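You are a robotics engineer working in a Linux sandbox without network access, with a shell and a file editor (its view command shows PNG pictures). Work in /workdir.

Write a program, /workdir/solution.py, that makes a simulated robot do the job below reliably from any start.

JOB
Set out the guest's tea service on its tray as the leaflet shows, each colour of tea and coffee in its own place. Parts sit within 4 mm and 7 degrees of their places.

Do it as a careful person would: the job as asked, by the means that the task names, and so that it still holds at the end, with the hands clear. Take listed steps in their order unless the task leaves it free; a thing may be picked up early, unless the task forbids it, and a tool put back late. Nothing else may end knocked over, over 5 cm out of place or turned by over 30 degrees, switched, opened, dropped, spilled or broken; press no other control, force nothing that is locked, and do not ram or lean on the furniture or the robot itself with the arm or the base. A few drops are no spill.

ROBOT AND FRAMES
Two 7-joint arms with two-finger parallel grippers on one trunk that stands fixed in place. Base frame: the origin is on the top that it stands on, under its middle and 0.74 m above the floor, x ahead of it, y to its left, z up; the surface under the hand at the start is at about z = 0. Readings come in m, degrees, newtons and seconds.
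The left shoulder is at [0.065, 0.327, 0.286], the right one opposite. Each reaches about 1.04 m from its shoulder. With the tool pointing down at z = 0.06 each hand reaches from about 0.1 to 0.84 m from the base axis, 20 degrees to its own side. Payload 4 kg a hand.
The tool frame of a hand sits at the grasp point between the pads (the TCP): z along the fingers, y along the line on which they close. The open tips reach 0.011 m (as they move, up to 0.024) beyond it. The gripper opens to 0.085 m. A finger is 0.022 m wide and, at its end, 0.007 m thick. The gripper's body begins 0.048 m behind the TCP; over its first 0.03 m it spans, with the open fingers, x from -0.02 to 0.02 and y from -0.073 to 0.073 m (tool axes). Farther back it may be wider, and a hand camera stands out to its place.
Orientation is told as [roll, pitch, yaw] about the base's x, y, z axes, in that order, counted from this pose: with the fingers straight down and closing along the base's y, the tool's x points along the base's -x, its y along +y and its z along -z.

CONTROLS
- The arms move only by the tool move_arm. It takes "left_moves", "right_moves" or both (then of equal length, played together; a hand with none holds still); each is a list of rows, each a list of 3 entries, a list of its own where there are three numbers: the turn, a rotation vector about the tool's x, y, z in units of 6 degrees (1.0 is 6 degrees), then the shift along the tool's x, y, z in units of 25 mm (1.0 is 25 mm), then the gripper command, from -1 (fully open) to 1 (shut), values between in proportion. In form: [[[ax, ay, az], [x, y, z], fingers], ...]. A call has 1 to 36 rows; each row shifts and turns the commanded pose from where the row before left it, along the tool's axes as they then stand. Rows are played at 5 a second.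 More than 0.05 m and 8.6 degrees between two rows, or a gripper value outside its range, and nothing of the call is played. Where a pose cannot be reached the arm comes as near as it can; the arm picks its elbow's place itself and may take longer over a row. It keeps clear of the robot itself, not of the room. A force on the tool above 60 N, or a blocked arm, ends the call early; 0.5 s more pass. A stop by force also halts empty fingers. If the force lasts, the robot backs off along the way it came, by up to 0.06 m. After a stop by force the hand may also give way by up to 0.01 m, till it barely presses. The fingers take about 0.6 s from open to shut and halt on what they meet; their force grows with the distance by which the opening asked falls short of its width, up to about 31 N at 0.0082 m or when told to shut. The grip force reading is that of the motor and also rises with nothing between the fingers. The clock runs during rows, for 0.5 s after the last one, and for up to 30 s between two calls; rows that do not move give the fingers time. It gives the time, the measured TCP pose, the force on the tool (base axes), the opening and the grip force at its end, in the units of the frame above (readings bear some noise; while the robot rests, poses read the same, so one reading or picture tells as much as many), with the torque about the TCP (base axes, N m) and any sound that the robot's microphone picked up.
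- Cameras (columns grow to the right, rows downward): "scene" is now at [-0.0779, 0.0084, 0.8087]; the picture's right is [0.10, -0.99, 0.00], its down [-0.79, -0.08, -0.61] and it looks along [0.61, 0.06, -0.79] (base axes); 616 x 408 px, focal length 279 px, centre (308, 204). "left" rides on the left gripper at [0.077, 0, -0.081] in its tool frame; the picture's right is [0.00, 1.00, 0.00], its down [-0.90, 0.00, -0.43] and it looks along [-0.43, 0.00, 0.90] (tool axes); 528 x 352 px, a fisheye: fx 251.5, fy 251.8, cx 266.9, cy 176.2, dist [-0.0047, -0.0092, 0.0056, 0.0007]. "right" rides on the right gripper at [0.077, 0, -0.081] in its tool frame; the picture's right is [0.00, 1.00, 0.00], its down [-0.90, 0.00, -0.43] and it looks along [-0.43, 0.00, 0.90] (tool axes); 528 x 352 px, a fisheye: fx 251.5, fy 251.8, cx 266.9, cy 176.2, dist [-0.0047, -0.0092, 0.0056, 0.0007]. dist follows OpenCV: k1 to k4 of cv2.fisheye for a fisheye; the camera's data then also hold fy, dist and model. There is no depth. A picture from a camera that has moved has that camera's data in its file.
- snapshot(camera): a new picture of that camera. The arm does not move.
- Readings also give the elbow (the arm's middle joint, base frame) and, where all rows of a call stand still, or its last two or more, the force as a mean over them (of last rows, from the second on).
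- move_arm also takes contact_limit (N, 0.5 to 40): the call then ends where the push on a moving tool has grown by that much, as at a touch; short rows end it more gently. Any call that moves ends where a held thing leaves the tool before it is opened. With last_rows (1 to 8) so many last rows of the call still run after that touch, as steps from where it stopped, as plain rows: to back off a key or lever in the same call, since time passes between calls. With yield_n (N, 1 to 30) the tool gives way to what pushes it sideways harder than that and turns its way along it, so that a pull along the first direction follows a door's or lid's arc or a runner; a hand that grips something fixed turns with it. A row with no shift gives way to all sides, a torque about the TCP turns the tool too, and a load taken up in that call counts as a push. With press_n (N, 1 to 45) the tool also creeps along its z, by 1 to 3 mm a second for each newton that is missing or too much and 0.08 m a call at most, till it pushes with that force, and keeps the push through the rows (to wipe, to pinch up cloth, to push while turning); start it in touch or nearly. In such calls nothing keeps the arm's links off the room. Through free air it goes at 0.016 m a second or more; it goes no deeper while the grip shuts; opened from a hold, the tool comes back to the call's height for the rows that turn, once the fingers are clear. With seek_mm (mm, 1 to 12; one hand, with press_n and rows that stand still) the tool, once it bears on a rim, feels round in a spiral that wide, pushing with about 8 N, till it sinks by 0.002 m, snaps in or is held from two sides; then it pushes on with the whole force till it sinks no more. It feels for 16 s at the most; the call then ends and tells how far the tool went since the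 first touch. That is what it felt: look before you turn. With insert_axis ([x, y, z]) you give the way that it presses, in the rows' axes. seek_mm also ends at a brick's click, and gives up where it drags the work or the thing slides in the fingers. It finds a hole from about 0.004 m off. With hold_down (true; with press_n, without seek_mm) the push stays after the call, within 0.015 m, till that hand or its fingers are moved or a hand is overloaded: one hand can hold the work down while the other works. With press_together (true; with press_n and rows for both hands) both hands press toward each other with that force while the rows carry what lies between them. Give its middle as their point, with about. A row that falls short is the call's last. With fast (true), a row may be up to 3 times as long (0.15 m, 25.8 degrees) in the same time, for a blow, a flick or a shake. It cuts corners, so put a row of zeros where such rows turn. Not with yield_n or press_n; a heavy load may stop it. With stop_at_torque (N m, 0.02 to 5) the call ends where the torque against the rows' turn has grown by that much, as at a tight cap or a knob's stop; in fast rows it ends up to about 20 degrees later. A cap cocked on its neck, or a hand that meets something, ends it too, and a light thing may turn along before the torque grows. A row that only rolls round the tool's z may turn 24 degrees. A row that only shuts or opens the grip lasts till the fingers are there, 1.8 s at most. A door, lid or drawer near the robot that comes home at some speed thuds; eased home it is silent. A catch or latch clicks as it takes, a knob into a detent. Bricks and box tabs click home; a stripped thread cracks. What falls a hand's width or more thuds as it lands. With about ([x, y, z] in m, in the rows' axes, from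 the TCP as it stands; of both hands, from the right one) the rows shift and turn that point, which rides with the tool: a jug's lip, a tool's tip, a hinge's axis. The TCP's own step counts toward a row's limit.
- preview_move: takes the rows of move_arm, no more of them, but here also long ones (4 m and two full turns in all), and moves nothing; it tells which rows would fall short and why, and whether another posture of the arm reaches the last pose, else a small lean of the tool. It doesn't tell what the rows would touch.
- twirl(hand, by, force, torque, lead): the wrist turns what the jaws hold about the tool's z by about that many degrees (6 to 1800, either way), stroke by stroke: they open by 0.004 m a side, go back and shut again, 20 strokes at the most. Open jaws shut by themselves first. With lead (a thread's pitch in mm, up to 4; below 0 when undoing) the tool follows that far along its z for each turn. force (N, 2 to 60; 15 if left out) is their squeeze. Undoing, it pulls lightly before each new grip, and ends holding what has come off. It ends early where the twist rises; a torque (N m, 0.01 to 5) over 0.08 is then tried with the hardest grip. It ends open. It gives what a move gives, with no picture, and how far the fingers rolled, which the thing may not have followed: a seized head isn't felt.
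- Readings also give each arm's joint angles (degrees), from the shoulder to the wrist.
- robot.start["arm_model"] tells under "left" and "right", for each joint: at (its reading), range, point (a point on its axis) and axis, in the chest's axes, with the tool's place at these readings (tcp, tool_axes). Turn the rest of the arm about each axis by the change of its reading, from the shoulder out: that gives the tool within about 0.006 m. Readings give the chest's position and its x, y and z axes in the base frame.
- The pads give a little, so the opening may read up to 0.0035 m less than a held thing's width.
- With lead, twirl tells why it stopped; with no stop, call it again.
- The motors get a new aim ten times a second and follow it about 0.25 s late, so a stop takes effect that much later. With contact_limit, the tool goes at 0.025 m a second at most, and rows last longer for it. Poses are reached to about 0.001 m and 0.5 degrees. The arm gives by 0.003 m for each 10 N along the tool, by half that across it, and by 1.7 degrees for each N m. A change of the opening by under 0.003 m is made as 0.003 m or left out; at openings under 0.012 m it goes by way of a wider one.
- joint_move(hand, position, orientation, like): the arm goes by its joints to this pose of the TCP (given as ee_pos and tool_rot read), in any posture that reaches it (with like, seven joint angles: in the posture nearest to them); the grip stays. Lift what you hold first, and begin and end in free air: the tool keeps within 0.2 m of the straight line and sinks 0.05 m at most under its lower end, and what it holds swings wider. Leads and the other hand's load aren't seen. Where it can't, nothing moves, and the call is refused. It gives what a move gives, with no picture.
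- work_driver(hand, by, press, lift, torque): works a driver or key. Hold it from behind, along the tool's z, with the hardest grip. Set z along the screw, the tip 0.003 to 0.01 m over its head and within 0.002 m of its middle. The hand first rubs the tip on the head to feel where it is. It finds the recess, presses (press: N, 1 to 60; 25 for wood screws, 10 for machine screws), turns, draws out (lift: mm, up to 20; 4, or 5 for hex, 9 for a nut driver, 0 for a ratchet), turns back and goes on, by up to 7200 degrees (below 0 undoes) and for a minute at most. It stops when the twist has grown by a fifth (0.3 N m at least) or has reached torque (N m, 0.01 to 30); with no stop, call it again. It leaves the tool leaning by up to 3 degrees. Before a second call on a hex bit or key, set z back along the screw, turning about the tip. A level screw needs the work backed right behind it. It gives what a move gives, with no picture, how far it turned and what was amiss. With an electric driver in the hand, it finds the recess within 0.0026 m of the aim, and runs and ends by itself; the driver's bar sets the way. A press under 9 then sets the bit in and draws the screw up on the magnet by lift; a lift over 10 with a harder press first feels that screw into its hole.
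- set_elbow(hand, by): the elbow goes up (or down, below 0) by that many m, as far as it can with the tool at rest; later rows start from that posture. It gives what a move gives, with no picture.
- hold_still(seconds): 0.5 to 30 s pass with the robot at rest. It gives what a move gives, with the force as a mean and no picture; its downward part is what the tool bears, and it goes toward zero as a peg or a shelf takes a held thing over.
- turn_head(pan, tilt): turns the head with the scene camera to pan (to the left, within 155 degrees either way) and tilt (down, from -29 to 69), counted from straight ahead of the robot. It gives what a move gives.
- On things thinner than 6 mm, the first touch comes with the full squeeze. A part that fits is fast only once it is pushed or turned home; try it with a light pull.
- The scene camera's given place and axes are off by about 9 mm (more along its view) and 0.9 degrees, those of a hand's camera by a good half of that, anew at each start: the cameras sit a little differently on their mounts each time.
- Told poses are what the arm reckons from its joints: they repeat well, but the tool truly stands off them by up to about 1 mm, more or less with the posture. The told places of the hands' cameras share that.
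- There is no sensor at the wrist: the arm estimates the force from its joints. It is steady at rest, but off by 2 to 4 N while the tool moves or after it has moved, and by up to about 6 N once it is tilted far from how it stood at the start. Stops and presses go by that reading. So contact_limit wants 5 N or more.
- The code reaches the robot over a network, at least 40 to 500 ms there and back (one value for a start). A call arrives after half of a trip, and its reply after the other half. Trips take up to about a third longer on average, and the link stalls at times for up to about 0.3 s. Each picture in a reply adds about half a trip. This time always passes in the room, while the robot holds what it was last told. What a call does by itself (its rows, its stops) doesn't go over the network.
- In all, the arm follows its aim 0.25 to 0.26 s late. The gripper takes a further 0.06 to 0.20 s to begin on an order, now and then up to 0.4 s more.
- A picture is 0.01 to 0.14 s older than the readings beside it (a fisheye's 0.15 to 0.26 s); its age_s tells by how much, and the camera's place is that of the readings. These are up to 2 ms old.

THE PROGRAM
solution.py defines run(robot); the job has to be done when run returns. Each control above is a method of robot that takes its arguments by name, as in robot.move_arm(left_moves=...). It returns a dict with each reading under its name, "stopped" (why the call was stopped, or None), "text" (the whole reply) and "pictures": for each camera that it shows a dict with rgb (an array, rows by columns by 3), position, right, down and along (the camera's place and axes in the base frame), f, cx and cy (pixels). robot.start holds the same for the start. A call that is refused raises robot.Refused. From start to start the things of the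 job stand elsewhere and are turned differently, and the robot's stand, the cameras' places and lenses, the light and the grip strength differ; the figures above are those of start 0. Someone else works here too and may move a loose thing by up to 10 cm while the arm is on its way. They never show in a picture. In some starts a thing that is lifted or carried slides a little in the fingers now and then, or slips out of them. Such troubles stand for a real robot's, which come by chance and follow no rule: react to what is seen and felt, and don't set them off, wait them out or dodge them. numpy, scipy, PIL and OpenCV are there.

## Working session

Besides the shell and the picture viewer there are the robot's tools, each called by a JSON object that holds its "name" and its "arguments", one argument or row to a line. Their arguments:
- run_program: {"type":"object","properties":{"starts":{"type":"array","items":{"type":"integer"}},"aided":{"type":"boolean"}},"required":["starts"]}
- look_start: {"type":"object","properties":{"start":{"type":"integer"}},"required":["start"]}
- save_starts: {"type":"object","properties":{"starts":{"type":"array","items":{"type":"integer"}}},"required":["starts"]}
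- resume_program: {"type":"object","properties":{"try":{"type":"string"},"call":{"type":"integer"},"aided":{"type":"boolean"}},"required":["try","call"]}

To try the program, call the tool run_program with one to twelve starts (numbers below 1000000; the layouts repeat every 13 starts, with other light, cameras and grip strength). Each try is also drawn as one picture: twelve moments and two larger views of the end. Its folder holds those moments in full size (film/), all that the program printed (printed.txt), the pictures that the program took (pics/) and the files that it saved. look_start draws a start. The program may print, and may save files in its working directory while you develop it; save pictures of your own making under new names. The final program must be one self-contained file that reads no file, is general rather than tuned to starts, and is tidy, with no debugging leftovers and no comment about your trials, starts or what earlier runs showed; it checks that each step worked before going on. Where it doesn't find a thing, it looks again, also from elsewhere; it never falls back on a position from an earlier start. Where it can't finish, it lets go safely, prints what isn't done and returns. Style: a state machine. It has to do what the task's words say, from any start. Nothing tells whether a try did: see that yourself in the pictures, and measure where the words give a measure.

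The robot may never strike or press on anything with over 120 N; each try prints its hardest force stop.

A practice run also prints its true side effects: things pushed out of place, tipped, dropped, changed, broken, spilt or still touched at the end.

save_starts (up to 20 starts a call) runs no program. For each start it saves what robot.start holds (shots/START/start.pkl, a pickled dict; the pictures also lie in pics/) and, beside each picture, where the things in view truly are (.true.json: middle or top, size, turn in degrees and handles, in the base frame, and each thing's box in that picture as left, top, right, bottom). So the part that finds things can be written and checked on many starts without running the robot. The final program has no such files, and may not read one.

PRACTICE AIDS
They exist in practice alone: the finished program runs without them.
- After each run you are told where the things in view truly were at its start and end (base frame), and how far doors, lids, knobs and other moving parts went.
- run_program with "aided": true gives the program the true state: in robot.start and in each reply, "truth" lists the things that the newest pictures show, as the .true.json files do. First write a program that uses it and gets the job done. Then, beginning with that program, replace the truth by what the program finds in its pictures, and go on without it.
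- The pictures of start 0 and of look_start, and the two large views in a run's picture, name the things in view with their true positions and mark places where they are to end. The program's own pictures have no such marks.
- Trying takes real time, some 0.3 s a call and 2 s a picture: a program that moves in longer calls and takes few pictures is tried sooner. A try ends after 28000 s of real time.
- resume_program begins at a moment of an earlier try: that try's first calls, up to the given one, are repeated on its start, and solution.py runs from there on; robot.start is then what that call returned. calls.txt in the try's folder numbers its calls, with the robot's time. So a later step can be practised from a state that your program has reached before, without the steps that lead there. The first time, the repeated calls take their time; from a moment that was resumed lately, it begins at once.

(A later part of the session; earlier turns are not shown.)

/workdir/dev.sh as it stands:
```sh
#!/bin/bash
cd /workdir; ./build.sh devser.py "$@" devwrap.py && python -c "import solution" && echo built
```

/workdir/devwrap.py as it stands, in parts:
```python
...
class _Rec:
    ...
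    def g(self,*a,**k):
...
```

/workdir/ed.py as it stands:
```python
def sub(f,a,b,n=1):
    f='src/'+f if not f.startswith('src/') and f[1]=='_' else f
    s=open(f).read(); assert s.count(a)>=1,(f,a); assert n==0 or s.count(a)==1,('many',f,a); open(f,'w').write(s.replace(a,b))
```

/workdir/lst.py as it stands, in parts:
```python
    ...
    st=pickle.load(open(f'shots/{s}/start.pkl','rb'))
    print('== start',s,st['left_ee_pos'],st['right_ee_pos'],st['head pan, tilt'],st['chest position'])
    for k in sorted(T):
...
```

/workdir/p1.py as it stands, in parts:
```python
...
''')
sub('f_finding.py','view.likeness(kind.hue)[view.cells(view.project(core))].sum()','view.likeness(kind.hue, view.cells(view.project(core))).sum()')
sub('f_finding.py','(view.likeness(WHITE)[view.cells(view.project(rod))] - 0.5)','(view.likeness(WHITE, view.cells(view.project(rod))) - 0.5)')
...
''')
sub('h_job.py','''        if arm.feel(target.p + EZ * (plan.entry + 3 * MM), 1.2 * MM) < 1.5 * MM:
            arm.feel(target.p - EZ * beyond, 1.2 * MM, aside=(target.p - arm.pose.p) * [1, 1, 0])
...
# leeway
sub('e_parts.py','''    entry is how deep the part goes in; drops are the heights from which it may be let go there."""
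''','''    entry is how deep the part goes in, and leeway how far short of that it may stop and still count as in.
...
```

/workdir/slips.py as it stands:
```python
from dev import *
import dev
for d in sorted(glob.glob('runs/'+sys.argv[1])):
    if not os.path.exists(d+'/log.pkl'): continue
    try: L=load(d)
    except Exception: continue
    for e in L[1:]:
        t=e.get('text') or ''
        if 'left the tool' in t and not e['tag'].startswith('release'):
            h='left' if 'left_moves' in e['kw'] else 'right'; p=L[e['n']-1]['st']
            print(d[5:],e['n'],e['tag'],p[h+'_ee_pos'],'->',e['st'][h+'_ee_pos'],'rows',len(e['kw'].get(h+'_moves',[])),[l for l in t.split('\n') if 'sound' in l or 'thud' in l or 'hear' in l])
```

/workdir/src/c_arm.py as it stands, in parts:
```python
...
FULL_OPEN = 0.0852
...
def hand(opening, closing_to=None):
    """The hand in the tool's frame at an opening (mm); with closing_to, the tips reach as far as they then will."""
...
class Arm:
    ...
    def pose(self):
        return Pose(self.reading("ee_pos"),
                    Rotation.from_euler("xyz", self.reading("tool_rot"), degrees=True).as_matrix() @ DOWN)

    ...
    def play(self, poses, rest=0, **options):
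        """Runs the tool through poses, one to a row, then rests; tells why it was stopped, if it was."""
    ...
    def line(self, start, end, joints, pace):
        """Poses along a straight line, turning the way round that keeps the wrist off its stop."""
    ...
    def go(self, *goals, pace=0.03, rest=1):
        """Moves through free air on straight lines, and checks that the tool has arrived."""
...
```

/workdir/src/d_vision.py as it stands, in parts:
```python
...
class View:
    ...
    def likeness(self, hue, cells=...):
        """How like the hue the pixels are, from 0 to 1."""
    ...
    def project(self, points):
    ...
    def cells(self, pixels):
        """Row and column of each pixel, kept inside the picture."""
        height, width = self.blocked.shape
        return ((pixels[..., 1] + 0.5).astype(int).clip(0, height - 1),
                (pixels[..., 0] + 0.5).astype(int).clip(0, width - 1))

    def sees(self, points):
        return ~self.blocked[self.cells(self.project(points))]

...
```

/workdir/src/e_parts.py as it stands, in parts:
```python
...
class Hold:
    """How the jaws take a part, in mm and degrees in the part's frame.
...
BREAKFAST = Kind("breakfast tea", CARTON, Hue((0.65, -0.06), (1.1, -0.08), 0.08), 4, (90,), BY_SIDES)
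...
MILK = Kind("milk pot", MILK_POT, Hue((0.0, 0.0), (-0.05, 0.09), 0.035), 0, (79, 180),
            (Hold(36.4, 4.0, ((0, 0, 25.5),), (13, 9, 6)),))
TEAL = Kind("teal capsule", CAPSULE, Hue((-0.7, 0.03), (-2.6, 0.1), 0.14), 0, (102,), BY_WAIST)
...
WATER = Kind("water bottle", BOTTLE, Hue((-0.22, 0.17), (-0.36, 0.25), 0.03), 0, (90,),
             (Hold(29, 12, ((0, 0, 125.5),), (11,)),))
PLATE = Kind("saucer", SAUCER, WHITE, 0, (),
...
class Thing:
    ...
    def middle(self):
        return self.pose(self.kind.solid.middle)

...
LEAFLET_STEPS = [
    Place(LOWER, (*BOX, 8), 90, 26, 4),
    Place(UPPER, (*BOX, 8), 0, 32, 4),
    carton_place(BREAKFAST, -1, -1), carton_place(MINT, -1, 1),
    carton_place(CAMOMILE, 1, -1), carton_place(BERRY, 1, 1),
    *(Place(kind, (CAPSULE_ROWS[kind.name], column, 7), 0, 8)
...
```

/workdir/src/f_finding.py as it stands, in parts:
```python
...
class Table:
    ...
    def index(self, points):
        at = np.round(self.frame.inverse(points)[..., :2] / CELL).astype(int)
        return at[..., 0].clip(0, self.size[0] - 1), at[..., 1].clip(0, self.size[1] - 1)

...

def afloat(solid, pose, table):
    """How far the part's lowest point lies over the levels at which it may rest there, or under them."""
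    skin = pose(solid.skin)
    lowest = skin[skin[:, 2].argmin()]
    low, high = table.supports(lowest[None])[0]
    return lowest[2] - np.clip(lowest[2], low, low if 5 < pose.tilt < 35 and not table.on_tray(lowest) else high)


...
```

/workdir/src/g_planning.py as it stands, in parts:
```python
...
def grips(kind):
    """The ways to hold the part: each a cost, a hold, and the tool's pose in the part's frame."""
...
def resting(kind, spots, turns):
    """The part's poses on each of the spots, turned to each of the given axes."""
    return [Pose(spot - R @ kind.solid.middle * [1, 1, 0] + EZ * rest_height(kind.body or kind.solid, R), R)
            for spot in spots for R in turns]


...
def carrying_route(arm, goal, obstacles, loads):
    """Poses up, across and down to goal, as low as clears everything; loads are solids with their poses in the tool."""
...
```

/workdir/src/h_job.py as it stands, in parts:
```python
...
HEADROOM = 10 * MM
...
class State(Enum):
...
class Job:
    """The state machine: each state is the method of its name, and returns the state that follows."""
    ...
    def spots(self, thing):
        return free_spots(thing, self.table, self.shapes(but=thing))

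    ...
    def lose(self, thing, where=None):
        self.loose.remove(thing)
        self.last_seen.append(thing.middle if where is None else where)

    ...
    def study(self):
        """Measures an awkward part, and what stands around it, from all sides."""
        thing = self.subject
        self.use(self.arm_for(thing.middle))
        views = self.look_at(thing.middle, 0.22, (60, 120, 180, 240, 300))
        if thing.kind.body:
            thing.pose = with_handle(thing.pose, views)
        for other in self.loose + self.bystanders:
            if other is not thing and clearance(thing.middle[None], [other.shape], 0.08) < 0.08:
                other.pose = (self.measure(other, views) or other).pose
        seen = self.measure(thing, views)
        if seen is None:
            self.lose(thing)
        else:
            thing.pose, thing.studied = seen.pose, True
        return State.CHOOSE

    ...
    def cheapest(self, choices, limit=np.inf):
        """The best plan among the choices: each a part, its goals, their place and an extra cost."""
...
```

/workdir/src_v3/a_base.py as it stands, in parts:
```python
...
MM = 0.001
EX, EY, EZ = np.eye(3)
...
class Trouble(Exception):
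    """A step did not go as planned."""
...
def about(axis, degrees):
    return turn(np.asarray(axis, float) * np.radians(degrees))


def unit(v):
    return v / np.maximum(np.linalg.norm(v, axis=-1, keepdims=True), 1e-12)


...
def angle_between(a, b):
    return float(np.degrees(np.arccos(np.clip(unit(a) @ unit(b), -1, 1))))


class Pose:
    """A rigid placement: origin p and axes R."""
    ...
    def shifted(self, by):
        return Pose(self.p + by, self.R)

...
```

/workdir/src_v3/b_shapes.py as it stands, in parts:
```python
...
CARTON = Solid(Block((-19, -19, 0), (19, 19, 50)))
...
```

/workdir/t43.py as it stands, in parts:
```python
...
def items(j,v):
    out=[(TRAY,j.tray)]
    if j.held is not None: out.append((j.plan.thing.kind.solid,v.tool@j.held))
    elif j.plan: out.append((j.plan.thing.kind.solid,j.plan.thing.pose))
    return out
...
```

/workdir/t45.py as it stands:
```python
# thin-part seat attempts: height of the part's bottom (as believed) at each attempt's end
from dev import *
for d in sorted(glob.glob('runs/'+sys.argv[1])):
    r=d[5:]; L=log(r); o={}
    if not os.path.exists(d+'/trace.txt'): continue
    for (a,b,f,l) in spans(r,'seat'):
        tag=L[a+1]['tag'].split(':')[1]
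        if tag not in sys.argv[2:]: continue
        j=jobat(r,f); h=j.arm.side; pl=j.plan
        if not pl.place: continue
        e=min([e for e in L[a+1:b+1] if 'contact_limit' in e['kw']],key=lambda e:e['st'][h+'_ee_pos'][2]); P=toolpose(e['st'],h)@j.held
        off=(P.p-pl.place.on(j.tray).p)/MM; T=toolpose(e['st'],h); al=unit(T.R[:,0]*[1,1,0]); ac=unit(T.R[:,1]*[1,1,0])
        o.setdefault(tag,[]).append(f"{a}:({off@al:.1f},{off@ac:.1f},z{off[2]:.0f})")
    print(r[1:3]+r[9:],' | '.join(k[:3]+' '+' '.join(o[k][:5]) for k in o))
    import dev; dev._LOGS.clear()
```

View /workdir/v/a.png

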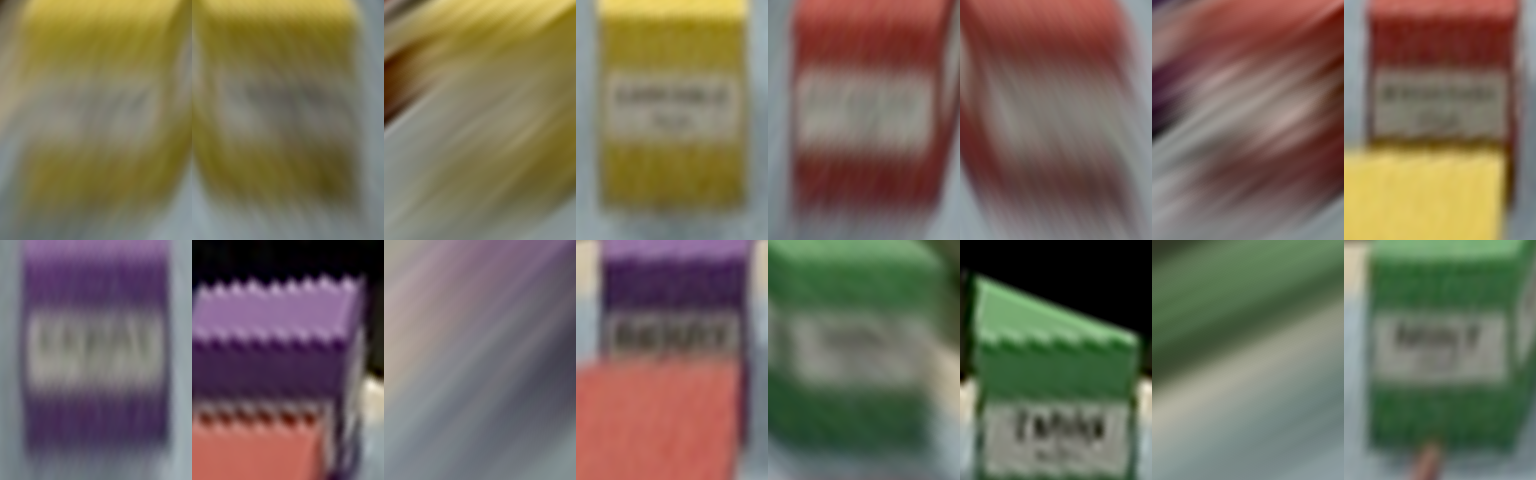

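```bash
cd /workdir && cat > p2.py <<'E'
from ed import sub
sub('e_parts.py','''             (Hold(29, 12, ((0, 0, 125.5),), (11,)),))''','''             (Hold(29, 12, ((0, 0, 125.5),), (11,), pitches=(0, 10, -10, 20, -20, 30, -30, 45, -45)),
              Hold(50.4, 9, ((0, 0, 55), (0, 0, 70)), (10,), pitches=(45, -45, 60, -60, 75, -75, 90, -90))))''')
sub('f_finding.py','''def afloat(''','''def right_way_up(thing, views):
    """A carton's pose, turned over if need be: its pale labels sit a little nearer to its top than to its foot."""
    def colour_under_labels(pose):
        total = 0.0
        for view, turned in itertools.product(views, thing.kind.turns):
            face = pose @ turned
            points = face(np.array([(19, y, z) for y in range(-12, 13, 4) for z in (14.5, 16)]) * MM)
            if unit(view.eye - points[0]) @ face.R[:, 0] > 0.4:
                total += view.likeness(thing.kind.hue, view.cells(view.project(points[view.sees(points)]))).sum()
        return total

    return max(thing.pose, thing.pose.turned(thing.pose.R[:, 0] * np.pi, thing.middle), key=colour_under_labels)


def afloat(''')
sub('h_job.py','''            thing.pose, thing.studied = seen.pose, True
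''','''            thing.pose = right_way_up(seen, views) if seen.fallen and seen.kind.solid is CARTON else seen.pose
            thing.studied = True
''')
E
python3 p2.py; cat > e5.py <<'E'

# ---- dev: practise recovery: let go of some parts in mid-carry, or lay them on their side
_carry,_verify,_choose=Job.carry,Job.verify,Job.choose
_D={}
def _mode(job,place):
    if 'rng' not in _D:
        _D['rng']=g=np.random.default_rng(int(abs(job.rig.robot.start['left_ee_pos'][0])*1e4)+SEED)
        _D['todo']={LEAFLET_STEPS[i]:str(g.choice(['drop','lay'],p=[1-PLAY,PLAY])) for i in [g.choice(grp) for grp in GROUPS]}
        print('practice:',[(LEAFLET_STEPS.index(p),p.kind.name,m) for p,m in _D['todo'].items()])
    return _D['todo'].get(place)
def choose(self):
    r=_choose(self)
    if r is State.APPROACH and self.plan.place and _mode(self,self.plan.place)=='lay':
        place,th=self.plan.place,self.plan.thing; k=th.kind; pl=None
        if k.lying:
            y=_D['rng'].uniform(0,360)
            for dy in (0,90,180,270):
                pl=pl or self.cheapest([(th,resting(k,self.spots(th),[about(EZ,y+dy)@about(EY,k.lying[0])@about(EZ,roll) for roll in (0,90,180,270)]),None,0)])
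        if pl: self.plan=pl; _D['laid']=(pl.thing,place)
        else: _D['todo'][place]='drop'
    return r
def verify(self):
    if _D.get('laid') and _D['laid'][0] is self.plan.thing and self.plan.place is None:
        th,place=_D.pop('laid'); _D['todo'].pop(place); print(REC.n,'laid',th.kind.name,th.middle.round(3),'axis',th.pose.R[:,2].round(2)); self.lose(th); return State.CHOOSE
    return _verify(self)
def carry(self):
    plan,arm=self.plan,self.arm
    if plan.place and _mode(self,plan.place)=='drop':
        _D['todo'].pop(plan.place); solid=plan.thing.kind.solid
        loads,obstacles=[(hand(round(arm.opening/MM)),Pose()),(solid,self.held)],self.obstacles(but=plan.thing)
        arm.go(arm.aimed.shifted(EZ*0.012),pace=0.006,rest=0)
        poses,last,joints=[],arm.aimed,arm.joints
        for goal in carrying_route(arm,plan.goal.shifted(EZ*(plan.entry+HEADROOM))@self.held.inverse,obstacles,loads):
            part,joints=arm.line(last,goal,joints,0.015); poses+=part; last=goal
        k=int(_D['rng'].uniform(.3,.95)*len(poses))
        if k>3: arm.play(poses[:k-2])
        arm.asked=min(arm.opening+0.012,FULL_OPEN); arm.play(poses[max(k-2,0):k+2])
        print(REC.n,'dropped',plan.thing.kind.name,(arm.pose@self.held).p.round(3)); raise Trouble('let go for practice')
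    return _carry(self)
Job.carry,Job.verify,Job.choose=carry,verify,choose
E
cat > e5a.py <<'E'
SEED,PLAY,GROUPS=0,.5,[[2,3,4,5],[6,7],[8,9,10,11],[12,13],[15,16],[17,18]]
E
./dev.sh e5a.py e5.py; python3 - <<'E'
from dev import *
for k in (WATER,BREAKFAST,MILK,TEAL):
    print(k.name,sorted({(h.width,round(angle_between(g.R[:,2],-EZ))) for c,h,g in grips(k)}))
E
```

```text
built
water bottle [(29, 0), (29, 10), (29, 20), (29, 30), (29, 45), (50.4, 45), (50.4, 60), (50.4, 75), (50.4, 90)]
breakfast tea [(37.4, 0), (37.4, 10), (37.4, 20), (37.4, 30), (37.4, 45), (37.4, 60), (37.4, 75), (37.4, 90), (37.4, 105), (37.4, 120)]
milk pot [(36.4, 0), (36.4, 10), (36.4, 20), (36.4, 30), (36.4, 45), (36.4, 60), (36.4, 75), (36.4, 90), (36.4, 105), (36.4, 120), (36.4, 135)]
teal capsule [(28.4, 0), (28.4, 10), (28.4, 20), (28.4, 30), (28.4, 45), (28.4, 60), (28.4, 75), (28.4, 90)]
```

```bash
cd /workdir && sed -i 's/pitches=(0, 10, -10, 20, -20, 30, -30, 45, -45))/pitches=(0, 10, -10, 20, -20))/' src/e_parts.py && ./dev.sh e5a.py e5.py
```

```text
built
```

{"name": "run_program", "arguments": {
  "starts": [52,53,54,56,57,58,60,63],
  "aided": true
}}

```text
start 52: the program ran to its end; ended at 1150 s after 498 calls; force stops 0; side effects: none; picture: runs/025_start52/film.png
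truly, at the start (base frame, m): tea tray middle [0.53, 0.065, 0.017], turned 90.0 degrees; saucer middle [0.449, -0.299, 0.019], turned 93.0 degrees; coffee cup middle [0.694, -0.305, 0.037], turned -148.0 degrees; small water bottle middle [0.419, -0.179, 0.075], turned 93.0 degrees; saucer middle [0.575, -0.292, 0.019], turned 93.0 degrees; coffee cup middle [0.671, -0.188, 0.037], turned 93.0 degrees; small water bottle middle [0.518, -0.172, 0.075], turned 151.0 degrees; welcome card middle [0.584, -0.174, 0.052], turned 93.0 degrees; lower divider middle [0.42, 0.323, 0.025], turned 90.0 degrees; upper divider middle [0.48, 0.323, 0.029], turned 90.0 degrees; breakfast tea carton middle [0.548, 0.363, 0.034], turned 90.0 degrees; mint tea carton middle [0.464, 0.461, 0.034], turned -153.0 degrees; camomile tea carton middle [0.548, 0.291, 0.034], turned 90.0 degrees; berry tea carton middle [0.548, 0.435, 0.034], turned 90.0 degrees; coffee capsule middle [0.699, 0.491, 0.014], turned -117.0 degrees; coffee capsule middle [0.613, 0.363, 0.023], turned 90.0 degrees
truly, at the end (base frame, m): tea tray middle [0.53, 0.065, 0.017], turned 90.0 degrees; saucer middle [0.449, -0.299, 0.019], turned 93.0 degrees; coffee cup middle [0.694, -0.305, 0.037], turned -148.0 degrees; small water bottle middle [0.419, -0.179, 0.075], turned 93.0 degrees; saucer middle [0.575, -0.292, 0.019], turned 93.0 degrees; coffee cup middle [0.671, -0.188, 0.037], turned 93.0 degrees; small water bottle middle [0.518, -0.172, 0.075], turned 151.0 degrees; welcome card middle [0.584, -0.174, 0.052], turned 93.0 degrees; lower divider middle [0.459, 0.173, 0.024], turned 90.0 degrees; upper divider middle [0.46, 0.173, 0.028], turned 0.0 degrees; breakfast tea carton middle [0.435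, 0.148, 0.033], turned 90.0 degrees; mint tea carton middle [0.435, 0.2, 0.048], turned -180.0 degrees; camomile tea carton middle [0.331, 0.412, 0.019], turned -60.0 degrees; berry tea carton middle [0.548, 0.435, 0.034], turned 90.0 degrees; coffee capsule middle [0.699, 0.491, 0.014], turned -117.0 degrees; coffee capsule middle [0.613, 0.363, 0.023], turned 90.0 degrees
practice: [(4, 'camomile tea', 'lay'), (6, 'milk pot', 'lay'), (10, 'gold capsule', 'drop'), (12, 'water bottle', 'lay'), (16, 'saucer', 'drop'), (18, 'cup', 'drop')]
204 laid camomile tea [0.278 0.388 0.019] axis [ 0.79 -0.61  0.  ]
seat: the camomile tea does not go in
Not done: the camomile tea is not in its place.
Not done: the berry tea is not in its place.
Not done: the milk pot is not in its place.
Not done: the milk pot is not in its place.
Not done: the teal capsule is not in its place.
Not done: the teal capsule is not in its place.
Not done: the gold capsule is not in its place.
Not done: the gold capsule is not in its place.
Not done: the water bottle is not in its place.
Not done: the water bottle is not in its place.
Not done: the welcome card is not in its place.
Not done: the saucer is not in its place.
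Not done: the saucer is not in its place.
Not done: the cup is not in its place.
Not done: the cup is not in its place.
real s 1377 cpu 126 calls 498 clock 1150.3

start 53: the program ran to its end; ended at 582 s after 223 calls; force stops 0; side effects: none; picture: runs/025_start53/film.png
truly, at the start (base frame, m): tea tray middle [0.53, 0.365, 0.017], turned 90.0 degrees; saucer middle [0.448, 0.015, 0.019], turned 90.0 degrees; coffee cup middle [0.679, -0.079, 0.026], turned -30.0 degrees; small water bottle middle [0.245, 0.102, 0.066], turned -69.0 degrees; saucer middle [0.574, 0.015, 0.019], turned 90.0 degrees; coffee cup middle [0.723, 0.21, 0.028], turned 77.0 degrees; small water bottle middle [0.51, 0.137, 0.075], turned 90.0 degrees; welcome card middle [0.59, 0.132, 0.052], turned 90.0 degrees; lower divider middle [0.42, 0.623, 0.025], turned 90.0 degrees; upper divider middle [0.48, 0.623, 0.029], turned 90.0 degrees; breakfast tea carton middle [0.548, 0.663, 0.034], turned 90.0 degrees; mint tea carton middle [0.485, 0.711, 0.034], turned 117.0 degrees; camomile tea carton middle [0.551, 0.598, 0.034], turned 120.0 degrees; berry tea carton middle [0.467, 0.769, 0.034], turned -88.0 degrees; coffee capsule middle [0.712, 0.53, 0.014], turned -158.0 degrees; coffee capsule middle [0.613, 0.663, 0.023], turned 90.0 degrees
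truly, at the end (base frame, m): tea tray middle [0.53, 0.365, 0.017], turned 90.0 degrees; saucer middle [0.448, 0.015, 0.019], turned 90.0 degrees; coffee cup middle [0.679, -0.079, 0.026], turned -30.0 degrees; small water bottle middle [0.245, 0.102, 0.066], turned -69.0 degrees; saucer middle [0.574, 0.015, 0.019], turned 90.0 degrees; coffee cup middle [0.723, 0.21, 0.028], turned 77.0 degrees; small water bottle middle [0.51, 0.137, 0.075], turned 90.0 degrees; welcome card middle [0.59, 0.132, 0.052], turned 90.0 degrees; lower divider middle [0.459, 0.473, 0.024], turned 90.0 degrees; upper divider middle [0.459, 0.473, 0.028], turned 0.0 degrees; breakfast tea carton middle [0.435, 0.45, 0.033], turned 90.0 degrees; mint tea carton middle [0.126, 0.733, 0.019], turned -114.0 degrees; camomile tea carton middle [0.551, 0.598, 0.034], turned 120.0 degrees; berry tea carton middle [0.467, 0.769, 0.034], turned -88.0 degrees; coffee capsule middle [0.712, 0.53, 0.014], turned -158.0 degrees; coffee capsule middle [0.613, 0.663, 0.023], turned 90.0 degrees
practice: [(3, 'mint tea', 'lay'), (7, 'milk pot', 'lay'), (9, 'teal capsule', 'lay'), (13, 'water bottle', 'drop'), (15, 'saucer', 'lay'), (17, 'cup', 'drop')]
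119 laid mint tea [0.125 0.731 0.019] axis [0.4  0.91 0.  ]
approach: there is no free way for the left hand
approach: there is no free way for the left hand
approach: there is no free way for the left hand
approach: there is no free way for the left hand
approach: there is no free way for the left hand
approach: there is no free way for the left hand
approach: there is no free way for the left hand
approach: there is no free way for the left hand
approach: there is no free way for the left hand
approach: there is no free way for the left hand
approach: there is no free way for the left hand
approach: there is no free way for the left hand
approach: there is no free way for the left hand
approach: there is no free way for the left hand
approach: there is no free way for the left hand
approach: there is no free way for the left hand
Not done: the mint tea is not in its place.
Not done: the camomile tea is not in its place.
Not done: the berry tea is not in its place.
Not done: the milk pot is not in its place.
Not done: the milk pot is not in its place.
Not done: the teal capsule is not in its place.
Not done: the teal capsule is not in its place.
Not done: the gold capsule is not in its place.
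Not done: the gold capsule is not in its place.
Not done: the water bottle is not in its place.
Not done: the water bottle is not in its place.
Not done: the welcome card is not in its place.
Not done: the saucer is not in its place.
Not done: the saucer is not in its place.
Not done: the cup is not in its place.
Not done: the cup is not in its place.
real s 875 cpu 178 calls 223 clock 581.6

start 54: the program ran to its end; ended at 1016 s after 439 calls; force stops 0; side effects: none; picture: runs/025_start54/film.png
truly, at the start (base frame, m): tea tray middle [0.53, 0.315, 0.017], turned 90.0 degrees; saucer middle [0.448, -0.035, 0.019], turned 90.0 degrees; coffee cup middle [0.676, -0.047, 0.037], turned 90.0 degrees; small water bottle middle [0.252, 0.015, 0.066], turned -56.0 degrees; saucer middle [0.574, -0.035, 0.019], turned 90.0 degrees; coffee cup middle [0.706, 0.16, 0.028], turned -83.0 degrees; small water bottle middle [0.496, 0.086, 0.075], turned -4.0 degrees; welcome card middle [0.59, 0.082, 0.052], turned 90.0 degrees; lower divider middle [0.42, 0.573, 0.025], turned 90.0 degrees; upper divider middle [0.48, 0.573, 0.029], turned 90.0 degrees; breakfast tea carton middle [0.519, 0.592, 0.034], turned 18.0 degrees; mint tea carton middle [0.477, 0.668, 0.034], turned -174.0 degrees; camomile tea carton middle [0.547, 0.523, 0.034], turned 100.0 degrees; berry tea carton middle [0.548, 0.685, 0.034], turned 90.0 degrees; coffee capsule middle [0.712, 0.736, 0.019], turned -109.0 degrees; coffee capsule middle [0.613, 0.613, 0.023], turned 90.0 degrees
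truly, at the end (base frame, m): tea tray middle [0.53, 0.315, 0.017], turned 90.0 degrees; saucer middle [0.448, -0.035, 0.019], turned 90.0 degrees; coffee cup middle [0.676, -0.047, 0.037], turned 90.0 degrees; small water bottle middle [0.252, 0.015, 0.066], turned -56.0 degrees; saucer middle [0.574, -0.035, 0.019], turned 90.0 degrees; coffee cup middle [0.706, 0.16, 0.028], turned -83.0 degrees; small water bottle middle [0.496, 0.086, 0.075], turned -4.0 degrees; welcome card middle [0.59, 0.082, 0.052], turned 90.0 degrees; upper divider middle [0.459, 0.423, 0.028], turned 0.0 degrees; breakfast tea carton middle [0.434, 0.396, 0.048], turned 180.0 degrees; mint tea carton middle [0.436, 0.448, 0.033], turned 180.0 degrees; camomile tea carton middle [0.484, 0.398, 0.033], turned 89.0 degrees; berry tea carton middle [0.484, 0.448, 0.033], turned 90.0 degrees; coffee capsule middle [0.712, 0.737, 0.019], turned -109.0 degrees; coffee capsule middle [0.613, 0.613, 0.023], turned 90.0 degrees; coffee capsule middle [0.723, 0.388, 0.014], turned -163.0 degrees
practice: [(2, 'breakfast tea', 'lay'), (7, 'milk pot', 'lay'), (11, 'gold capsule', 'drop'), (13, 'water bottle', 'lay'), (15, 'saucer', 'drop'), (17, 'cup', 'drop')]
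seat: the lower divider does not go in
263 laid breakfast tea [0.355 0.672 0.019] axis [ 0.88 -0.48  0.  ]
401 laid milk pot [0.355 0.672 0.016] axis [-0.98 -0.1   0.19]
No way was found to move the milk pot.
Not done: the milk pot is not in its place.
Not done: the teal capsule is not in its place.
Not done: the teal capsule is not in its place.
Not done: the gold capsule is not in its place.
Not done: the gold capsule is not in its place.
Not done: the water bottle is not in its place.
Not done: the water bottle is not in its place.
Not done: the welcome card is not in its place.
Not done: the saucer is not in its place.
Not done: the saucer is not in its place.
Not done: the cup is not in its place.
Not done: the cup is not in its place.
real s 1447 cpu 117 calls 439 clock 1015.5

start 56: the program ran to its end; ended at 1440 s after 632 calls; force stops 0; side effects: none; picture: runs/025_start56/film.png
truly, at the start (base frame, m): tea tray middle [0.53, 0.315, 0.017], turned 90.0 degrees; saucer middle [0.448, -0.035, 0.019], turned 90.0 degrees; coffee cup middle [0.711, -0.049, 0.037], turned -40.0 degrees; small water bottle middle [0.245, 0.027, 0.066], turned 96.0 degrees; saucer middle [0.574, -0.035, 0.019], turned 90.0 degrees; coffee cup middle [0.676, 0.063, 0.037], turned 90.0 degrees; small water bottle middle [0.51, 0.087, 0.075], turned 90.0 degrees; welcome card middle [0.59, 0.082, 0.052], turned 90.0 degrees; lower divider middle [0.42, 0.573, 0.025], turned 90.0 degrees; upper divider middle [0.48, 0.573, 0.029], turned 90.0 degrees; breakfast tea carton middle [0.548, 0.613, 0.034], turned 90.0 degrees; mint tea carton middle [0.477, 0.667, 0.034], turned -66.0 degrees; camomile tea carton middle [0.548, 0.541, 0.034], turned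 90.0 degrees; berry tea carton middle [0.548, 0.685, 0.034], turned 90.0 degrees; coffee capsule middle [0.632, 0.736, 0.019], turned -176.0 degrees; coffee capsule middle [0.613, 0.613, 0.023], turned 90.0 degrees
truly, at the end (base frame, m): tea tray middle [0.53, 0.315, 0.017], turned 90.0 degrees; saucer middle [0.448, -0.035, 0.019], turned 90.0 degrees; coffee cup middle [0.711, -0.049, 0.037], turned -40.0 degrees; small water bottle middle [0.245, 0.027, 0.066], turned 96.0 degrees; saucer middle [0.574, -0.035, 0.019], turned 90.0 degrees; coffee cup middle [0.676, 0.063, 0.037], turned 90.0 degrees; small water bottle middle [0.51, 0.087, 0.075], turned 90.0 degrees; welcome card middle [0.59, 0.082, 0.052], turned 90.0 degrees; lower divider middle [0.459, 0.423, 0.024], turned 90.0 degrees; upper divider middle [0.46, 0.423, 0.028], turned 0.0 degrees; breakfast tea carton middle [0.435, 0.396, 0.048], turned -90.0 degrees; mint tea carton middle [0.435, 0.448, 0.033], turned -90.0 degrees; camomile tea carton middle [0.484, 0.399, 0.033], turned 90.0 degrees; berry tea carton middle [0.483, 0.448, 0.033], turned 90.0 degrees; coffee capsule middle [0.63, 0.401, 0.021], turned 136.0 degrees; coffee capsule middle [0.659, 0.575, 0.024], turned 35.0 degrees
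practice: [(2, 'breakfast tea', 'lay'), (6, 'milk pot', 'lay'), (10, 'gold capsule', 'lay'), (12, 'water bottle', 'drop'), (15, 'saucer', 'lay'), (18, 'cup', 'lay')]
136 laid breakfast tea [0.338 0.683 0.019] axis [ 0.89 -0.45  0.  ]
252 laid milk pot [0.464 0.683 0.025] axis [-0.34  0.92  0.19]
393 laid gold capsule [0.665 0.581 0.024] axis [-0.8   0.57 -0.21]
Not done: the gold capsule is not in its place.
Not done: the water bottle is not in its place.
Not done: the water bottle is not in its place.
Not done: the welcome card is not in its place.
Not done: the saucer is not in its place.
Not done: the saucer is not in its place.
Not done: the cup is not in its place.
Not done: the cup is not in its place.
real s 1614 cpu 176 calls 631 clock 1440.1

start 57: the program ran to its end; ended at 1281 s after 565 calls; force stops 0; side effects: none; picture: runs/025_start57/film.png
truly, at the start (base frame, m): tea tray middle [0.53, 0.315, 0.017], turned 90.0 degrees; saucer middle [0.448, -0.035, 0.019], turned 90.0 degrees; coffee cup middle [0.733, -0.041, 0.028], turned -81.0 degrees; small water bottle middle [0.425, 0.087, 0.075], turned 90.0 degrees; saucer middle [0.574, -0.035, 0.019], turned 90.0 degrees; coffee cup middle [0.676, 0.063, 0.037], turned 90.0 degrees; small water bottle middle [0.515, 0.098, 0.075], turned 137.0 degrees; welcome card middle [0.59, 0.082, 0.052], turned 90.0 degrees; lower divider middle [0.42, 0.573, 0.025], turned 90.0 degrees; upper divider middle [0.48, 0.573, 0.029], turned 90.0 degrees; breakfast tea carton middle [0.548, 0.613, 0.034], turned 90.0 degrees; mint tea carton middle [0.458, 0.708, 0.034], turned -141.0 degrees; camomile tea carton middle [0.548, 0.541, 0.034], turned 90.0 degrees; berry tea carton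 middle [0.524, 0.702, 0.034], turned 59.0 degrees; coffee capsule middle [0.711, 0.405, 0.014], turned 115.0 degrees; coffee capsule middle [0.613, 0.613, 0.023], turned 90.0 degrees
truly, at the end (base frame, m): tea tray middle [0.53, 0.315, 0.017], turned 90.0 degrees; saucer middle [0.448, -0.035, 0.019], turned 90.0 degrees; coffee cup middle [0.733, -0.041, 0.028], turned -81.0 degrees; small water bottle middle [0.425, 0.087, 0.075], turned 90.0 degrees; saucer middle [0.574, -0.035, 0.019], turned 90.0 degrees; coffee cup middle [0.676, 0.063, 0.037], turned 90.0 degrees; small water bottle middle [0.515, 0.098, 0.075], turned 137.0 degrees; welcome card middle [0.59, 0.082, 0.052], turned 90.0 degrees; upper divider middle [0.46, 0.423, 0.028], turned 0.0 degrees; breakfast tea carton middle [0.435, 0.401, 0.033], turned 90.0 degrees; mint tea carton middle [0.434, 0.448, 0.033], turned 180.0 degrees; camomile tea carton middle [0.484, 0.398, 0.033], turned 89.0 degrees; berry tea carton middle [0.203, 0.651, 0.019], turned -121.0 degrees; coffee capsule middle [0.711, 0.405, 0.014], turned 115.0 degrees; coffee capsule middle [0.613, 0.613, 0.023], turned 90.0 degrees; coffee capsule middle [0.706, 0.67, 0.023], turned -131.0 degrees
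practice: [(5, 'berry tea', 'lay'), (7, 'milk pot', 'lay'), (11, 'gold capsule', 'drop'), (12, 'water bottle', 'lay'), (16, 'saucer', 'drop'), (17, 'cup', 'lay')]
170 laid berry tea [0.202 0.653 0.019] axis [-0.71  0.71  0.  ]
Not done: the berry tea is not in its place.
Not done: the milk pot is not in its place.
Not done: the milk pot is not in its place.
Not done: the teal capsule is not in its place.
Not done: the teal capsule is not in its place.
Not done: the gold capsule is not in its place.
Not done: the gold capsule is not in its place.
Not done: the water bottle is not in its place.
Not done: the water bottle is not in its place.
Not done: the welcome card is not in its place.
Not done: the saucer is not in its place.
Not done: the saucer is not in its place.
Not done: the cup is not in its place.
Not done: the cup is not in its place.
real s 1407 cpu 137 calls 565 clock 1280.7

start 58: the program ran to its end; ended at 847 s after 380 calls; force stops 0; side effects: none; picture: runs/025_start58/film.png
truly, at the start (base frame, m): tea tray middle [0.53, 0.465, 0.017], turned 90.0 degrees; saucer middle [0.448, 0.115, 0.019], turned 90.0 degrees; coffee cup middle [0.728, 0.103, 0.028], turned 133.0 degrees; small water bottle middle [0.425, 0.237, 0.075], turned 90.0 degrees; saucer middle [0.574, 0.115, 0.019], turned 90.0 degrees; coffee cup middle [0.719, 0.355, 0.028], turned -72.0 degrees; small water bottle middle [0.541, 0.238, 0.075], turned -151.0 degrees; welcome card middle [0.59, 0.232, 0.052], turned 90.0 degrees; lower divider middle [0.42, 0.723, 0.025], turned 90.0 degrees; upper divider middle [0.48, 0.723, 0.029], turned 90.0 degrees; breakfast tea carton middle [0.539, 0.756, 0.034], turned -82.0 degrees; mint tea carton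 middle [0.456, 0.846, 0.034], turned -44.0 degrees; camomile tea carton middle [0.518, 0.688, 0.034], turned 99.0 degrees; berry tea carton middle [0.53, 0.855, 0.034], turned 7.0 degrees; coffee capsule middle [0.715, 0.547, 0.014], turned 56.0 degrees; coffee capsule middle [0.613, 0.763, 0.023], turned 90.0 degrees
truly, at the end (base frame, m): tea tray middle [0.53, 0.465, 0.017], turned 90.0 degrees; saucer middle [0.448, 0.115, 0.019], turned 90.0 degrees; coffee cup middle [0.728, 0.103, 0.028], turned 133.0 degrees; small water bottle middle [0.425, 0.237, 0.075], turned 90.0 degrees; saucer middle [0.574, 0.115, 0.019], turned 90.0 degrees; coffee cup middle [0.719, 0.355, 0.028], turned -72.0 degrees; small water bottle middle [0.541, 0.238, 0.075], turned -151.0 degrees; welcome card middle [0.59, 0.232, 0.052], turned 90.0 degrees; lower divider middle [0.46, 0.573, 0.024], turned 90.0 degrees; upper divider middle [0.46, 0.573, 0.028], turned 0.0 degrees; breakfast tea carton middle [0.435, 0.551, 0.033], turned -90.0 degrees; mint tea carton middle [0.263, 0.789, 0.019], turned -7.0 degrees; camomile tea carton middle [0.518, 0.688, 0.034], turned 99.0 degrees; berry tea carton middle [0.53, 0.855, 0.034], turned 7.0 degrees; coffee capsule middle [0.715, 0.547, 0.014], turned 56.0 degrees; coffee capsule middle [0.613, 0.763, 0.023], turned 90.0 degrees
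practice: [(3, 'mint tea', 'lay'), (6, 'milk pot', 'lay'), (8, 'teal capsule', 'lay'), (13, 'water bottle', 'lay'), (16, 'saucer', 'drop'), (17, 'cup', 'drop')]
116 laid mint tea [0.263 0.794 0.019] axis [ 1.   -0.09  0.  ]
Not done: the mint tea is not in its place.
Not done: the camomile tea is not in its place.
Not done: the berry tea is not in its place.
Not done: the milk pot is not in its place.
Not done: the milk pot is not in its place.
Not done: the teal capsule is not in its place.
Not done: the teal capsule is not in its place.
Not done: the gold capsule is not in its place.
Not done: the gold capsule is not in its place.
Not done: the water bottle is not in its place.
Not done: the water bottle is not in its place.
Not done: the welcome card is not in its place.
Not done: the saucer is not in its place.
Not done: the saucer is not in its place.
Not done: the cup is not in its place.
Not done: the cup is not in its place.
real s 1009 cpu 100 calls 380 clock 846.6

start 60: the program ran to its end; ended at 1873 s after 899 calls; force stops 0; side effects: none; picture: runs/025_start60/film.png
truly, at the start (base frame, m): tea tray middle [0.523, 0.452, 0.017], turned 90.0 degrees; saucer middle [0.453, 0.087, 0.019], turned 89.0 degrees; coffee cup middle [0.694, 0.069, 0.037], turned -113.0 degrees; small water bottle middle [0.409, 0.187, 0.075], turned 88.0 degrees; saucer middle [0.579, 0.086, 0.019], turned 89.0 degrees; coffee cup middle [0.705, 0.177, 0.037], turned 77.0 degrees; small water bottle middle [0.516, 0.208, 0.075], turned 89.0 degrees; welcome card middle [0.596, 0.202, 0.052], turned 89.0 degrees; lower divider middle [0.423, 0.708, 0.025], turned 90.0 degrees; upper divider middle [0.483, 0.708, 0.029], turned 90.0 degrees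; breakfast tea carton middle [0.551, 0.748, 0.034], turned 90.0 degrees; mint tea carton middle [0.468, 0.82, 0.034], turned 90.0 degrees; camomile tea carton middle [0.527, 0.686, 0.034], turned 174.0 degrees; berry tea carton middle [0.558, 0.854, 0.034], turned -140.0 degrees; coffee capsule middle [0.726, 0.709, 0.019], turned -142.0 degrees; coffee capsule middle [0.616, 0.748, 0.023], turned 90.0 degrees
truly, at the end (base frame, m): tea tray middle [0.524, 0.452, 0.017], turned 90.0 degrees; saucer middle [0.589, 0.345, 0.017], turned 116.0 degrees; coffee cup middle [0.59, 0.463, 0.044], turned 90.0 degrees; small water bottle middle [0.449, 0.391, 0.073], turned 117.0 degrees; saucer middle [0.591, 0.455, 0.017], turned 125.0 degrees; coffee cup middle [0.591, 0.355, 0.044], turned 90.0 degrees; small water bottle middle [0.45, 0.323, 0.073], turned 103.0 degrees; welcome card middle [0.444, 0.462, 0.05], turned 90.0 degrees; upper divider middle [0.452, 0.56, 0.028], turned 1.0 degrees; breakfast tea carton middle [0.428, 0.536, 0.033], turned 90.0 degrees; mint tea carton middle [0.428, 0.584, 0.033], turned 91.0 degrees; camomile tea carton middle [0.477, 0.534, 0.033], turned -179.0 degrees; berry tea carton middle [0.475, 0.583, 0.033], turned -180.0 degrees; coffee capsule middle [0.62, 0.593, 0.022], turned -145.0 degrees; coffee capsule middle [0.622, 0.539, 0.021], turned 74.0 degrees; coffee capsule middle [0.575, 0.592, 0.021], turned -146.0 degrees
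practice: [(3, 'mint tea', 'drop'), (6, 'milk pot', 'drop'), (11, 'gold capsule', 'lay'), (12, 'water bottle', 'lay'), (16, 'saucer', 'lay'), (18, 'cup', 'drop')]
108 dropped mint tea [0.436 0.635 0.077]
carry: let go for practice
193 dropped milk pot [0.469 0.727 0.076]
carry: let go for practice
433 laid gold capsule [0.659 0.785 0.024] axis [-0.96 -0.16 -0.21]
carry: the right hand fell short: out of reach
650 laid water bottle [0.516 0.208 0.075] axis [0. 0. 1.]
carry: move_arm was refused: row 1 steps farther than a row can; nothing moved
825 dropped cup [0.624 0.335 0.093]
carry: let go for practice
real s 1980 cpu 216 calls 898 clock 1873.3

start 63: the program ran to its end; ended at 1546 s after 720 calls; force stops 0; side effects: none; picture: runs/025_start63/film.png
truly, at the start (base frame, m): tea tray middle [0.53, -0.035, 0.017], turned 90.0 degrees; saucer middle [0.45, -0.403, 0.019], turned 93.0 degrees; coffee cup middle [0.726, -0.374, 0.028], turned -165.0 degrees; small water bottle middle [0.42, -0.282, 0.075], turned 93.0 degrees; saucer middle [0.576, -0.396, 0.019], turned 93.0 degrees; coffee cup middle [0.722, -0.09, 0.028], turned 89.0 degrees; small water bottle middle [0.643, -0.298, 0.075], turned 177.0 degrees; welcome card middle [0.585, -0.278, 0.052], turned 93.0 degrees; lower divider middle [0.42, 0.223, 0.025], turned 90.0 degrees; upper divider middle [0.48, 0.223, 0.029], turned 90.0 degrees; breakfast tea carton middle [0.564, 0.245, 0.034], turned -88.0 degrees; mint tea carton middle [0.465, 0.335, 0.034], turned 90.0 degrees; camomile tea carton middle [0.548, 0.191, 0.034], turned 90.0 degrees; berry tea carton middle [0.548, 0.335, 0.034], turned 90.0 degrees; coffee capsule middle [0.734, 0.302, 0.014], turned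 -19.0 degrees; coffee capsule middle [0.616, 0.241, 0.023], turned 177.0 degrees
truly, at the end (base frame, m): tea tray middle [0.53, -0.035, 0.017], turned 90.0 degrees; saucer middle [0.596, -0.033, 0.017], turned 132.0 degrees; coffee cup middle [0.598, -0.024, 0.044], turned 88.0 degrees; small water bottle middle [0.456, -0.163, 0.073], turned 108.0 degrees; saucer middle [0.597, -0.142, 0.017], turned 122.0 degrees; coffee cup middle [0.597, -0.132, 0.044], turned 90.0 degrees; small water bottle middle [0.456, -0.097, 0.073], turned -153.0 degrees; welcome card middle [0.45, -0.025, 0.05], turned 90.0 degrees; upper divider middle [0.46, 0.073, 0.028], turned 0.0 degrees; breakfast tea carton middle [0.435, 0.048, 0.033], turned -90.0 degrees; mint tea carton middle [0.436, 0.096, 0.033], turned 90.0 degrees; camomile tea carton middle [0.484, 0.049, 0.033], turned 90.0 degrees; berry tea carton middle [0.484, 0.097, 0.033], turned 90.0 degrees; coffee capsule middle [0.63, 0.103, 0.021], turned -56.0 degrees; coffee capsule middle [0.631, 0.05, 0.021], turned 162.0 degrees; coffee capsule middle [0.583, 0.051, 0.021], turned -47.0 degrees
practice: [(3, 'mint tea', 'drop'), (7, 'milk pot', 'lay'), (11, 'gold capsule', 'drop'), (12, 'water bottle', 'lay'), (15, 'saucer', 'drop'), (17, 'cup', 'drop')]
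112 dropped mint tea [0.442 0.147 0.077]
carry: let go for practice
225 laid milk pot [0.54  0.321 0.025] axis [ 0.01 -0.98  0.19]
361 dropped gold capsule [0.63  0.103 0.036]
carry: let go for practice
seat: the left hand fell short: out of reach
496 laid water bottle [ 0.421 -0.281  0.075] axis [0. 0. 1.]
582 dropped saucer [ 0.57  -0.189  0.034]
carry: let go for practice
657 dropped cup [ 0.7   -0.106  0.044]
carry: let go for practice
real s 1777 cpu 207 calls 720 clock 1546.1
```

```bash
cd /workdir; sed -n '3,200p' runs/025_start52/trace.txt | grep -v -E "(approach -> GRASP|grasp -> CARRY|aim -> SEAT|release -> VERIFY|carry -> AIM|choose -> CHOOSE)" | cut -c1-130 | head -70; python3 t45.py '025_*' 'lower divider' 'upper divider' 'breakfast tea' 'mint tea'
```

```text
36-36 t101 cpu0 choose -> APPROACH lower divider left cost 0.1 at [0.419 0.323 0.025] tilt 0 lean 0,0 
49-51 t165 cpu0 seat -> RELEASE 
55-56 t171 cpu0 verify -> CHOOSE 
56-56 t171 cpu0 choose -> APPROACH upper divider left cost 0.3 at [0.479 0.323 0.029] tilt 0 lean 0,0 
70-73 t208 cpu0 seat -> SQUARE_UP 
73-75 t218 cpu0 square_up -> CARRY 
78-80 t233 cpu0 seat -> RELEASE 
84-85 t239 cpu0 verify -> CHOOSE 
85-85 t239 cpu0 choose -> APPROACH breakfast tea left cost 0.3 at [0.548 0.363 0.034] tilt 0 lean 0,0 
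99-102 t278 cpu0 seat -> AIM 
103-105 t287 cpu0 seat -> RELEASE 
109-110 t294 cpu0 verify -> CHOOSE 
110-110 t294 cpu0 choose -> STUDY 
110-121 t318 cpu0 study -> CHOOSE 
121-121 t318 cpu0 choose -> DETOUR 
121-121 t318 cpu0 detour -> APPROACH 
134-137 t361 cpu0 seat -> RELEASE 
141-142 t367 cpu0 verify -> CHOOSE 
142-142 t367 cpu0 choose -> APPROACH mint tea left cost 0.2 at [0.337 0.416 0.024] tilt 1 lean 1,0 
142-148 t377 cpu0 approach -> CHOOSE 
148-148 t377 cpu0 choose -> APPROACH mint tea left cost 0.3 at [0.337 0.416 0.015] tilt 4 lean 4,0 
161-162 t401 cpu0 aim -> CARRY 
166-169 t418 cpu0 seat -> RELEASE 
173-174 t424 cpu0 verify -> STUDY 
174-185 t449 cpu2 study -> CHOOSE 
185-185 t449 cpu1 choose -> APPROACH camomile tea left cost 8.0 at [0.548 0.292 0.034] tilt 0 lean 60,30 STAGE
198-200 t483 cpu0 seat -> RELEASE 
204-204 t489 cpu0 verify -> CHOOSE 
204-204 t489 cpu0 choose -> SEARCH 
204-211 t514 cpu2 search -> CHOOSE []
211-211 t514 cpu1 choose -> APPROACH camomile tea right cost 2.4 at [0.274 0.392 0.025] tilt 0 lean 10,10 
211-217 t530 cpu0 approach -> CHOOSE 
217-217 t530 cpu0 choose -> SEARCH 
217-225 t560 cpu1 search -> CHOOSE []
225-225 t560 cpu1 choose -> APPROACH camomile tea left cost 1.1 at [0.344 0.405 0.025] tilt 0 lean 0,0 
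225-230 t568 cpu0 approach -> CHOOSE 
230-230 t568 cpu0 choose -> APPROACH camomile tea left cost 1.1 at [0.343 0.403 0.014] tilt 5 lean 5,0 
238-240 t584 cpu0 grasp -> CHOOSE 
240-240 t584 cpu0 choose -> SEARCH 
240-247 t609 cpu2 search -> CHOOSE []
247-247 t609 cpu1 choose -> APPROACH camomile tea left cost 1.1 at [0.342 0.407 0.025] tilt 0 lean 0,0 
247-253 t620 cpu0 approach -> CHOOSE 
253-253 t620 cpu0 choose -> APPROACH camomile tea left cost 1.3 at [0.341 0.405 0.013] tilt 6 lean 6,0 
261-263 t635 cpu0 grasp -> CHOOSE 
263-263 t635 cpu0 choose -> SEARCH 
263-270 t661 cpu1 search -> CHOOSE []
270-270 t661 cpu1 choose -> APPROACH camomile tea left cost 1.4 at [0.341 0.407 0.018] tilt 7 lean 7,0 
270-276 t672 cpu0 approach -> CHOOSE 
276-276 t672 cpu0 choose -> APPROACH camomile tea left cost 1.1 at [0.341 0.408 0.025] tilt 0 lean 0,0 
276-282 t683 cpu0 approach -> CHOOSE 
282-282 t683 cpu0 choose -> APPROACH camomile tea left cost 1.5 at [0.339 0.405 0.011] tilt 8 lean 8,0 
295-296 t712 cpu1 aim -> CARRY 
299-302 t726 cpu0 seat -> AIM 
303-306 t736 cpu0 seat -> AIM 
307-310 t745 cpu0 seat -> AIM 
311-314 t754 cpu0 seat -> AIM 
315-319 t765 cpu0 seat -> AIM 
320-323 t774 cpu0 seat -> AIM 
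324-327 t783 cpu0 seat -> AIM 
328-332 t793 cpu0 seat -> AIM 
333-336 t800 cpu0 seat -> AIM 
337-340 t806 cpu0 seat -> AIM 
341-344 t813 cpu0 seat -> AIM 
345-348 t820 cpu0 seat -> AIM 
349-352 t829 cpu0 seat -> TROUBLE the camomile tea does not go in 
352-352 t829 cpu0 recover -> CARRY 
354-355 t838 cpu0 aim -> CARRY 
358-360 t850 cpu0 seat -> RELEASE 
364-365 t856 cpu0 verify -> CHOOSE 
365-365 t856 cpu1 choose -> APPROACH camomile tea left cost 1.1 at [0.334 0.407 0.016] tilt 2 lean 2,0 
2552 low 49:(0.2,-0.1,z0) | upp 70:(-0.3,-0.2,z25) 78:(-0.3,0.4,z-0) | bre 99:(0.1,-0.2,z25) 103:(-0.3,0.3,z-0) | min 166:(-0.3,-0.2,z17)
2553 low 49:(-0.3,0.2,z0) | upp 70:(0.0,0.5,z-0) | bre 91:(0.4,-0.2,z-0)
2554 low 49:(-0.5,-0.3,z26) 57:(-1.3,0.6,z26) 65:(0.4,1.0,z26) 73:(-0.6,2.2,z26) 81:(-0.9,2.0,z26) | upp 235:(-0.0,-0.2,z0) | bre 287:(-1.7,-0.9,z16) | min 309:(0.1,0.8,z-0)
2556 low 50:(-0.3,-0.2,z-0) | upp 100:(-0.2,0.6,z25) 108:(-0.2,-0.0,z-0) | bre 161:(-0.1,0.3,z13) | min 183:(-0.2,0.2,z-0)
2557 low 49:(0.0,0.5,z25) 57:(-0.5,0.0,z0) | upp 78:(-0.2,-0.1,z-0) | bre 99:(0.8,0.5,z-0) | min 120:(0.5,0.0,z0)
2558 low 46:(-0.5,0.4,z0) | upp 67:(-0.1,-0.4,z-0) | bre 88:(0.5,0.3,z-0)
2560 low 45:(0.6,-0.5,z0) | upp 66:(-0.0,-0.3,z-0) | bre 87:(0.0,0.8,z0) | min 130:(0.1,0.6,z0)
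2563 low 49:(0.4,0.5,z0) | upp 70:(0.3,0.4,z-0) | bre 91:(0.2,-0.4,z0) | min 134:(-0.0,-0.6,z-0)
```

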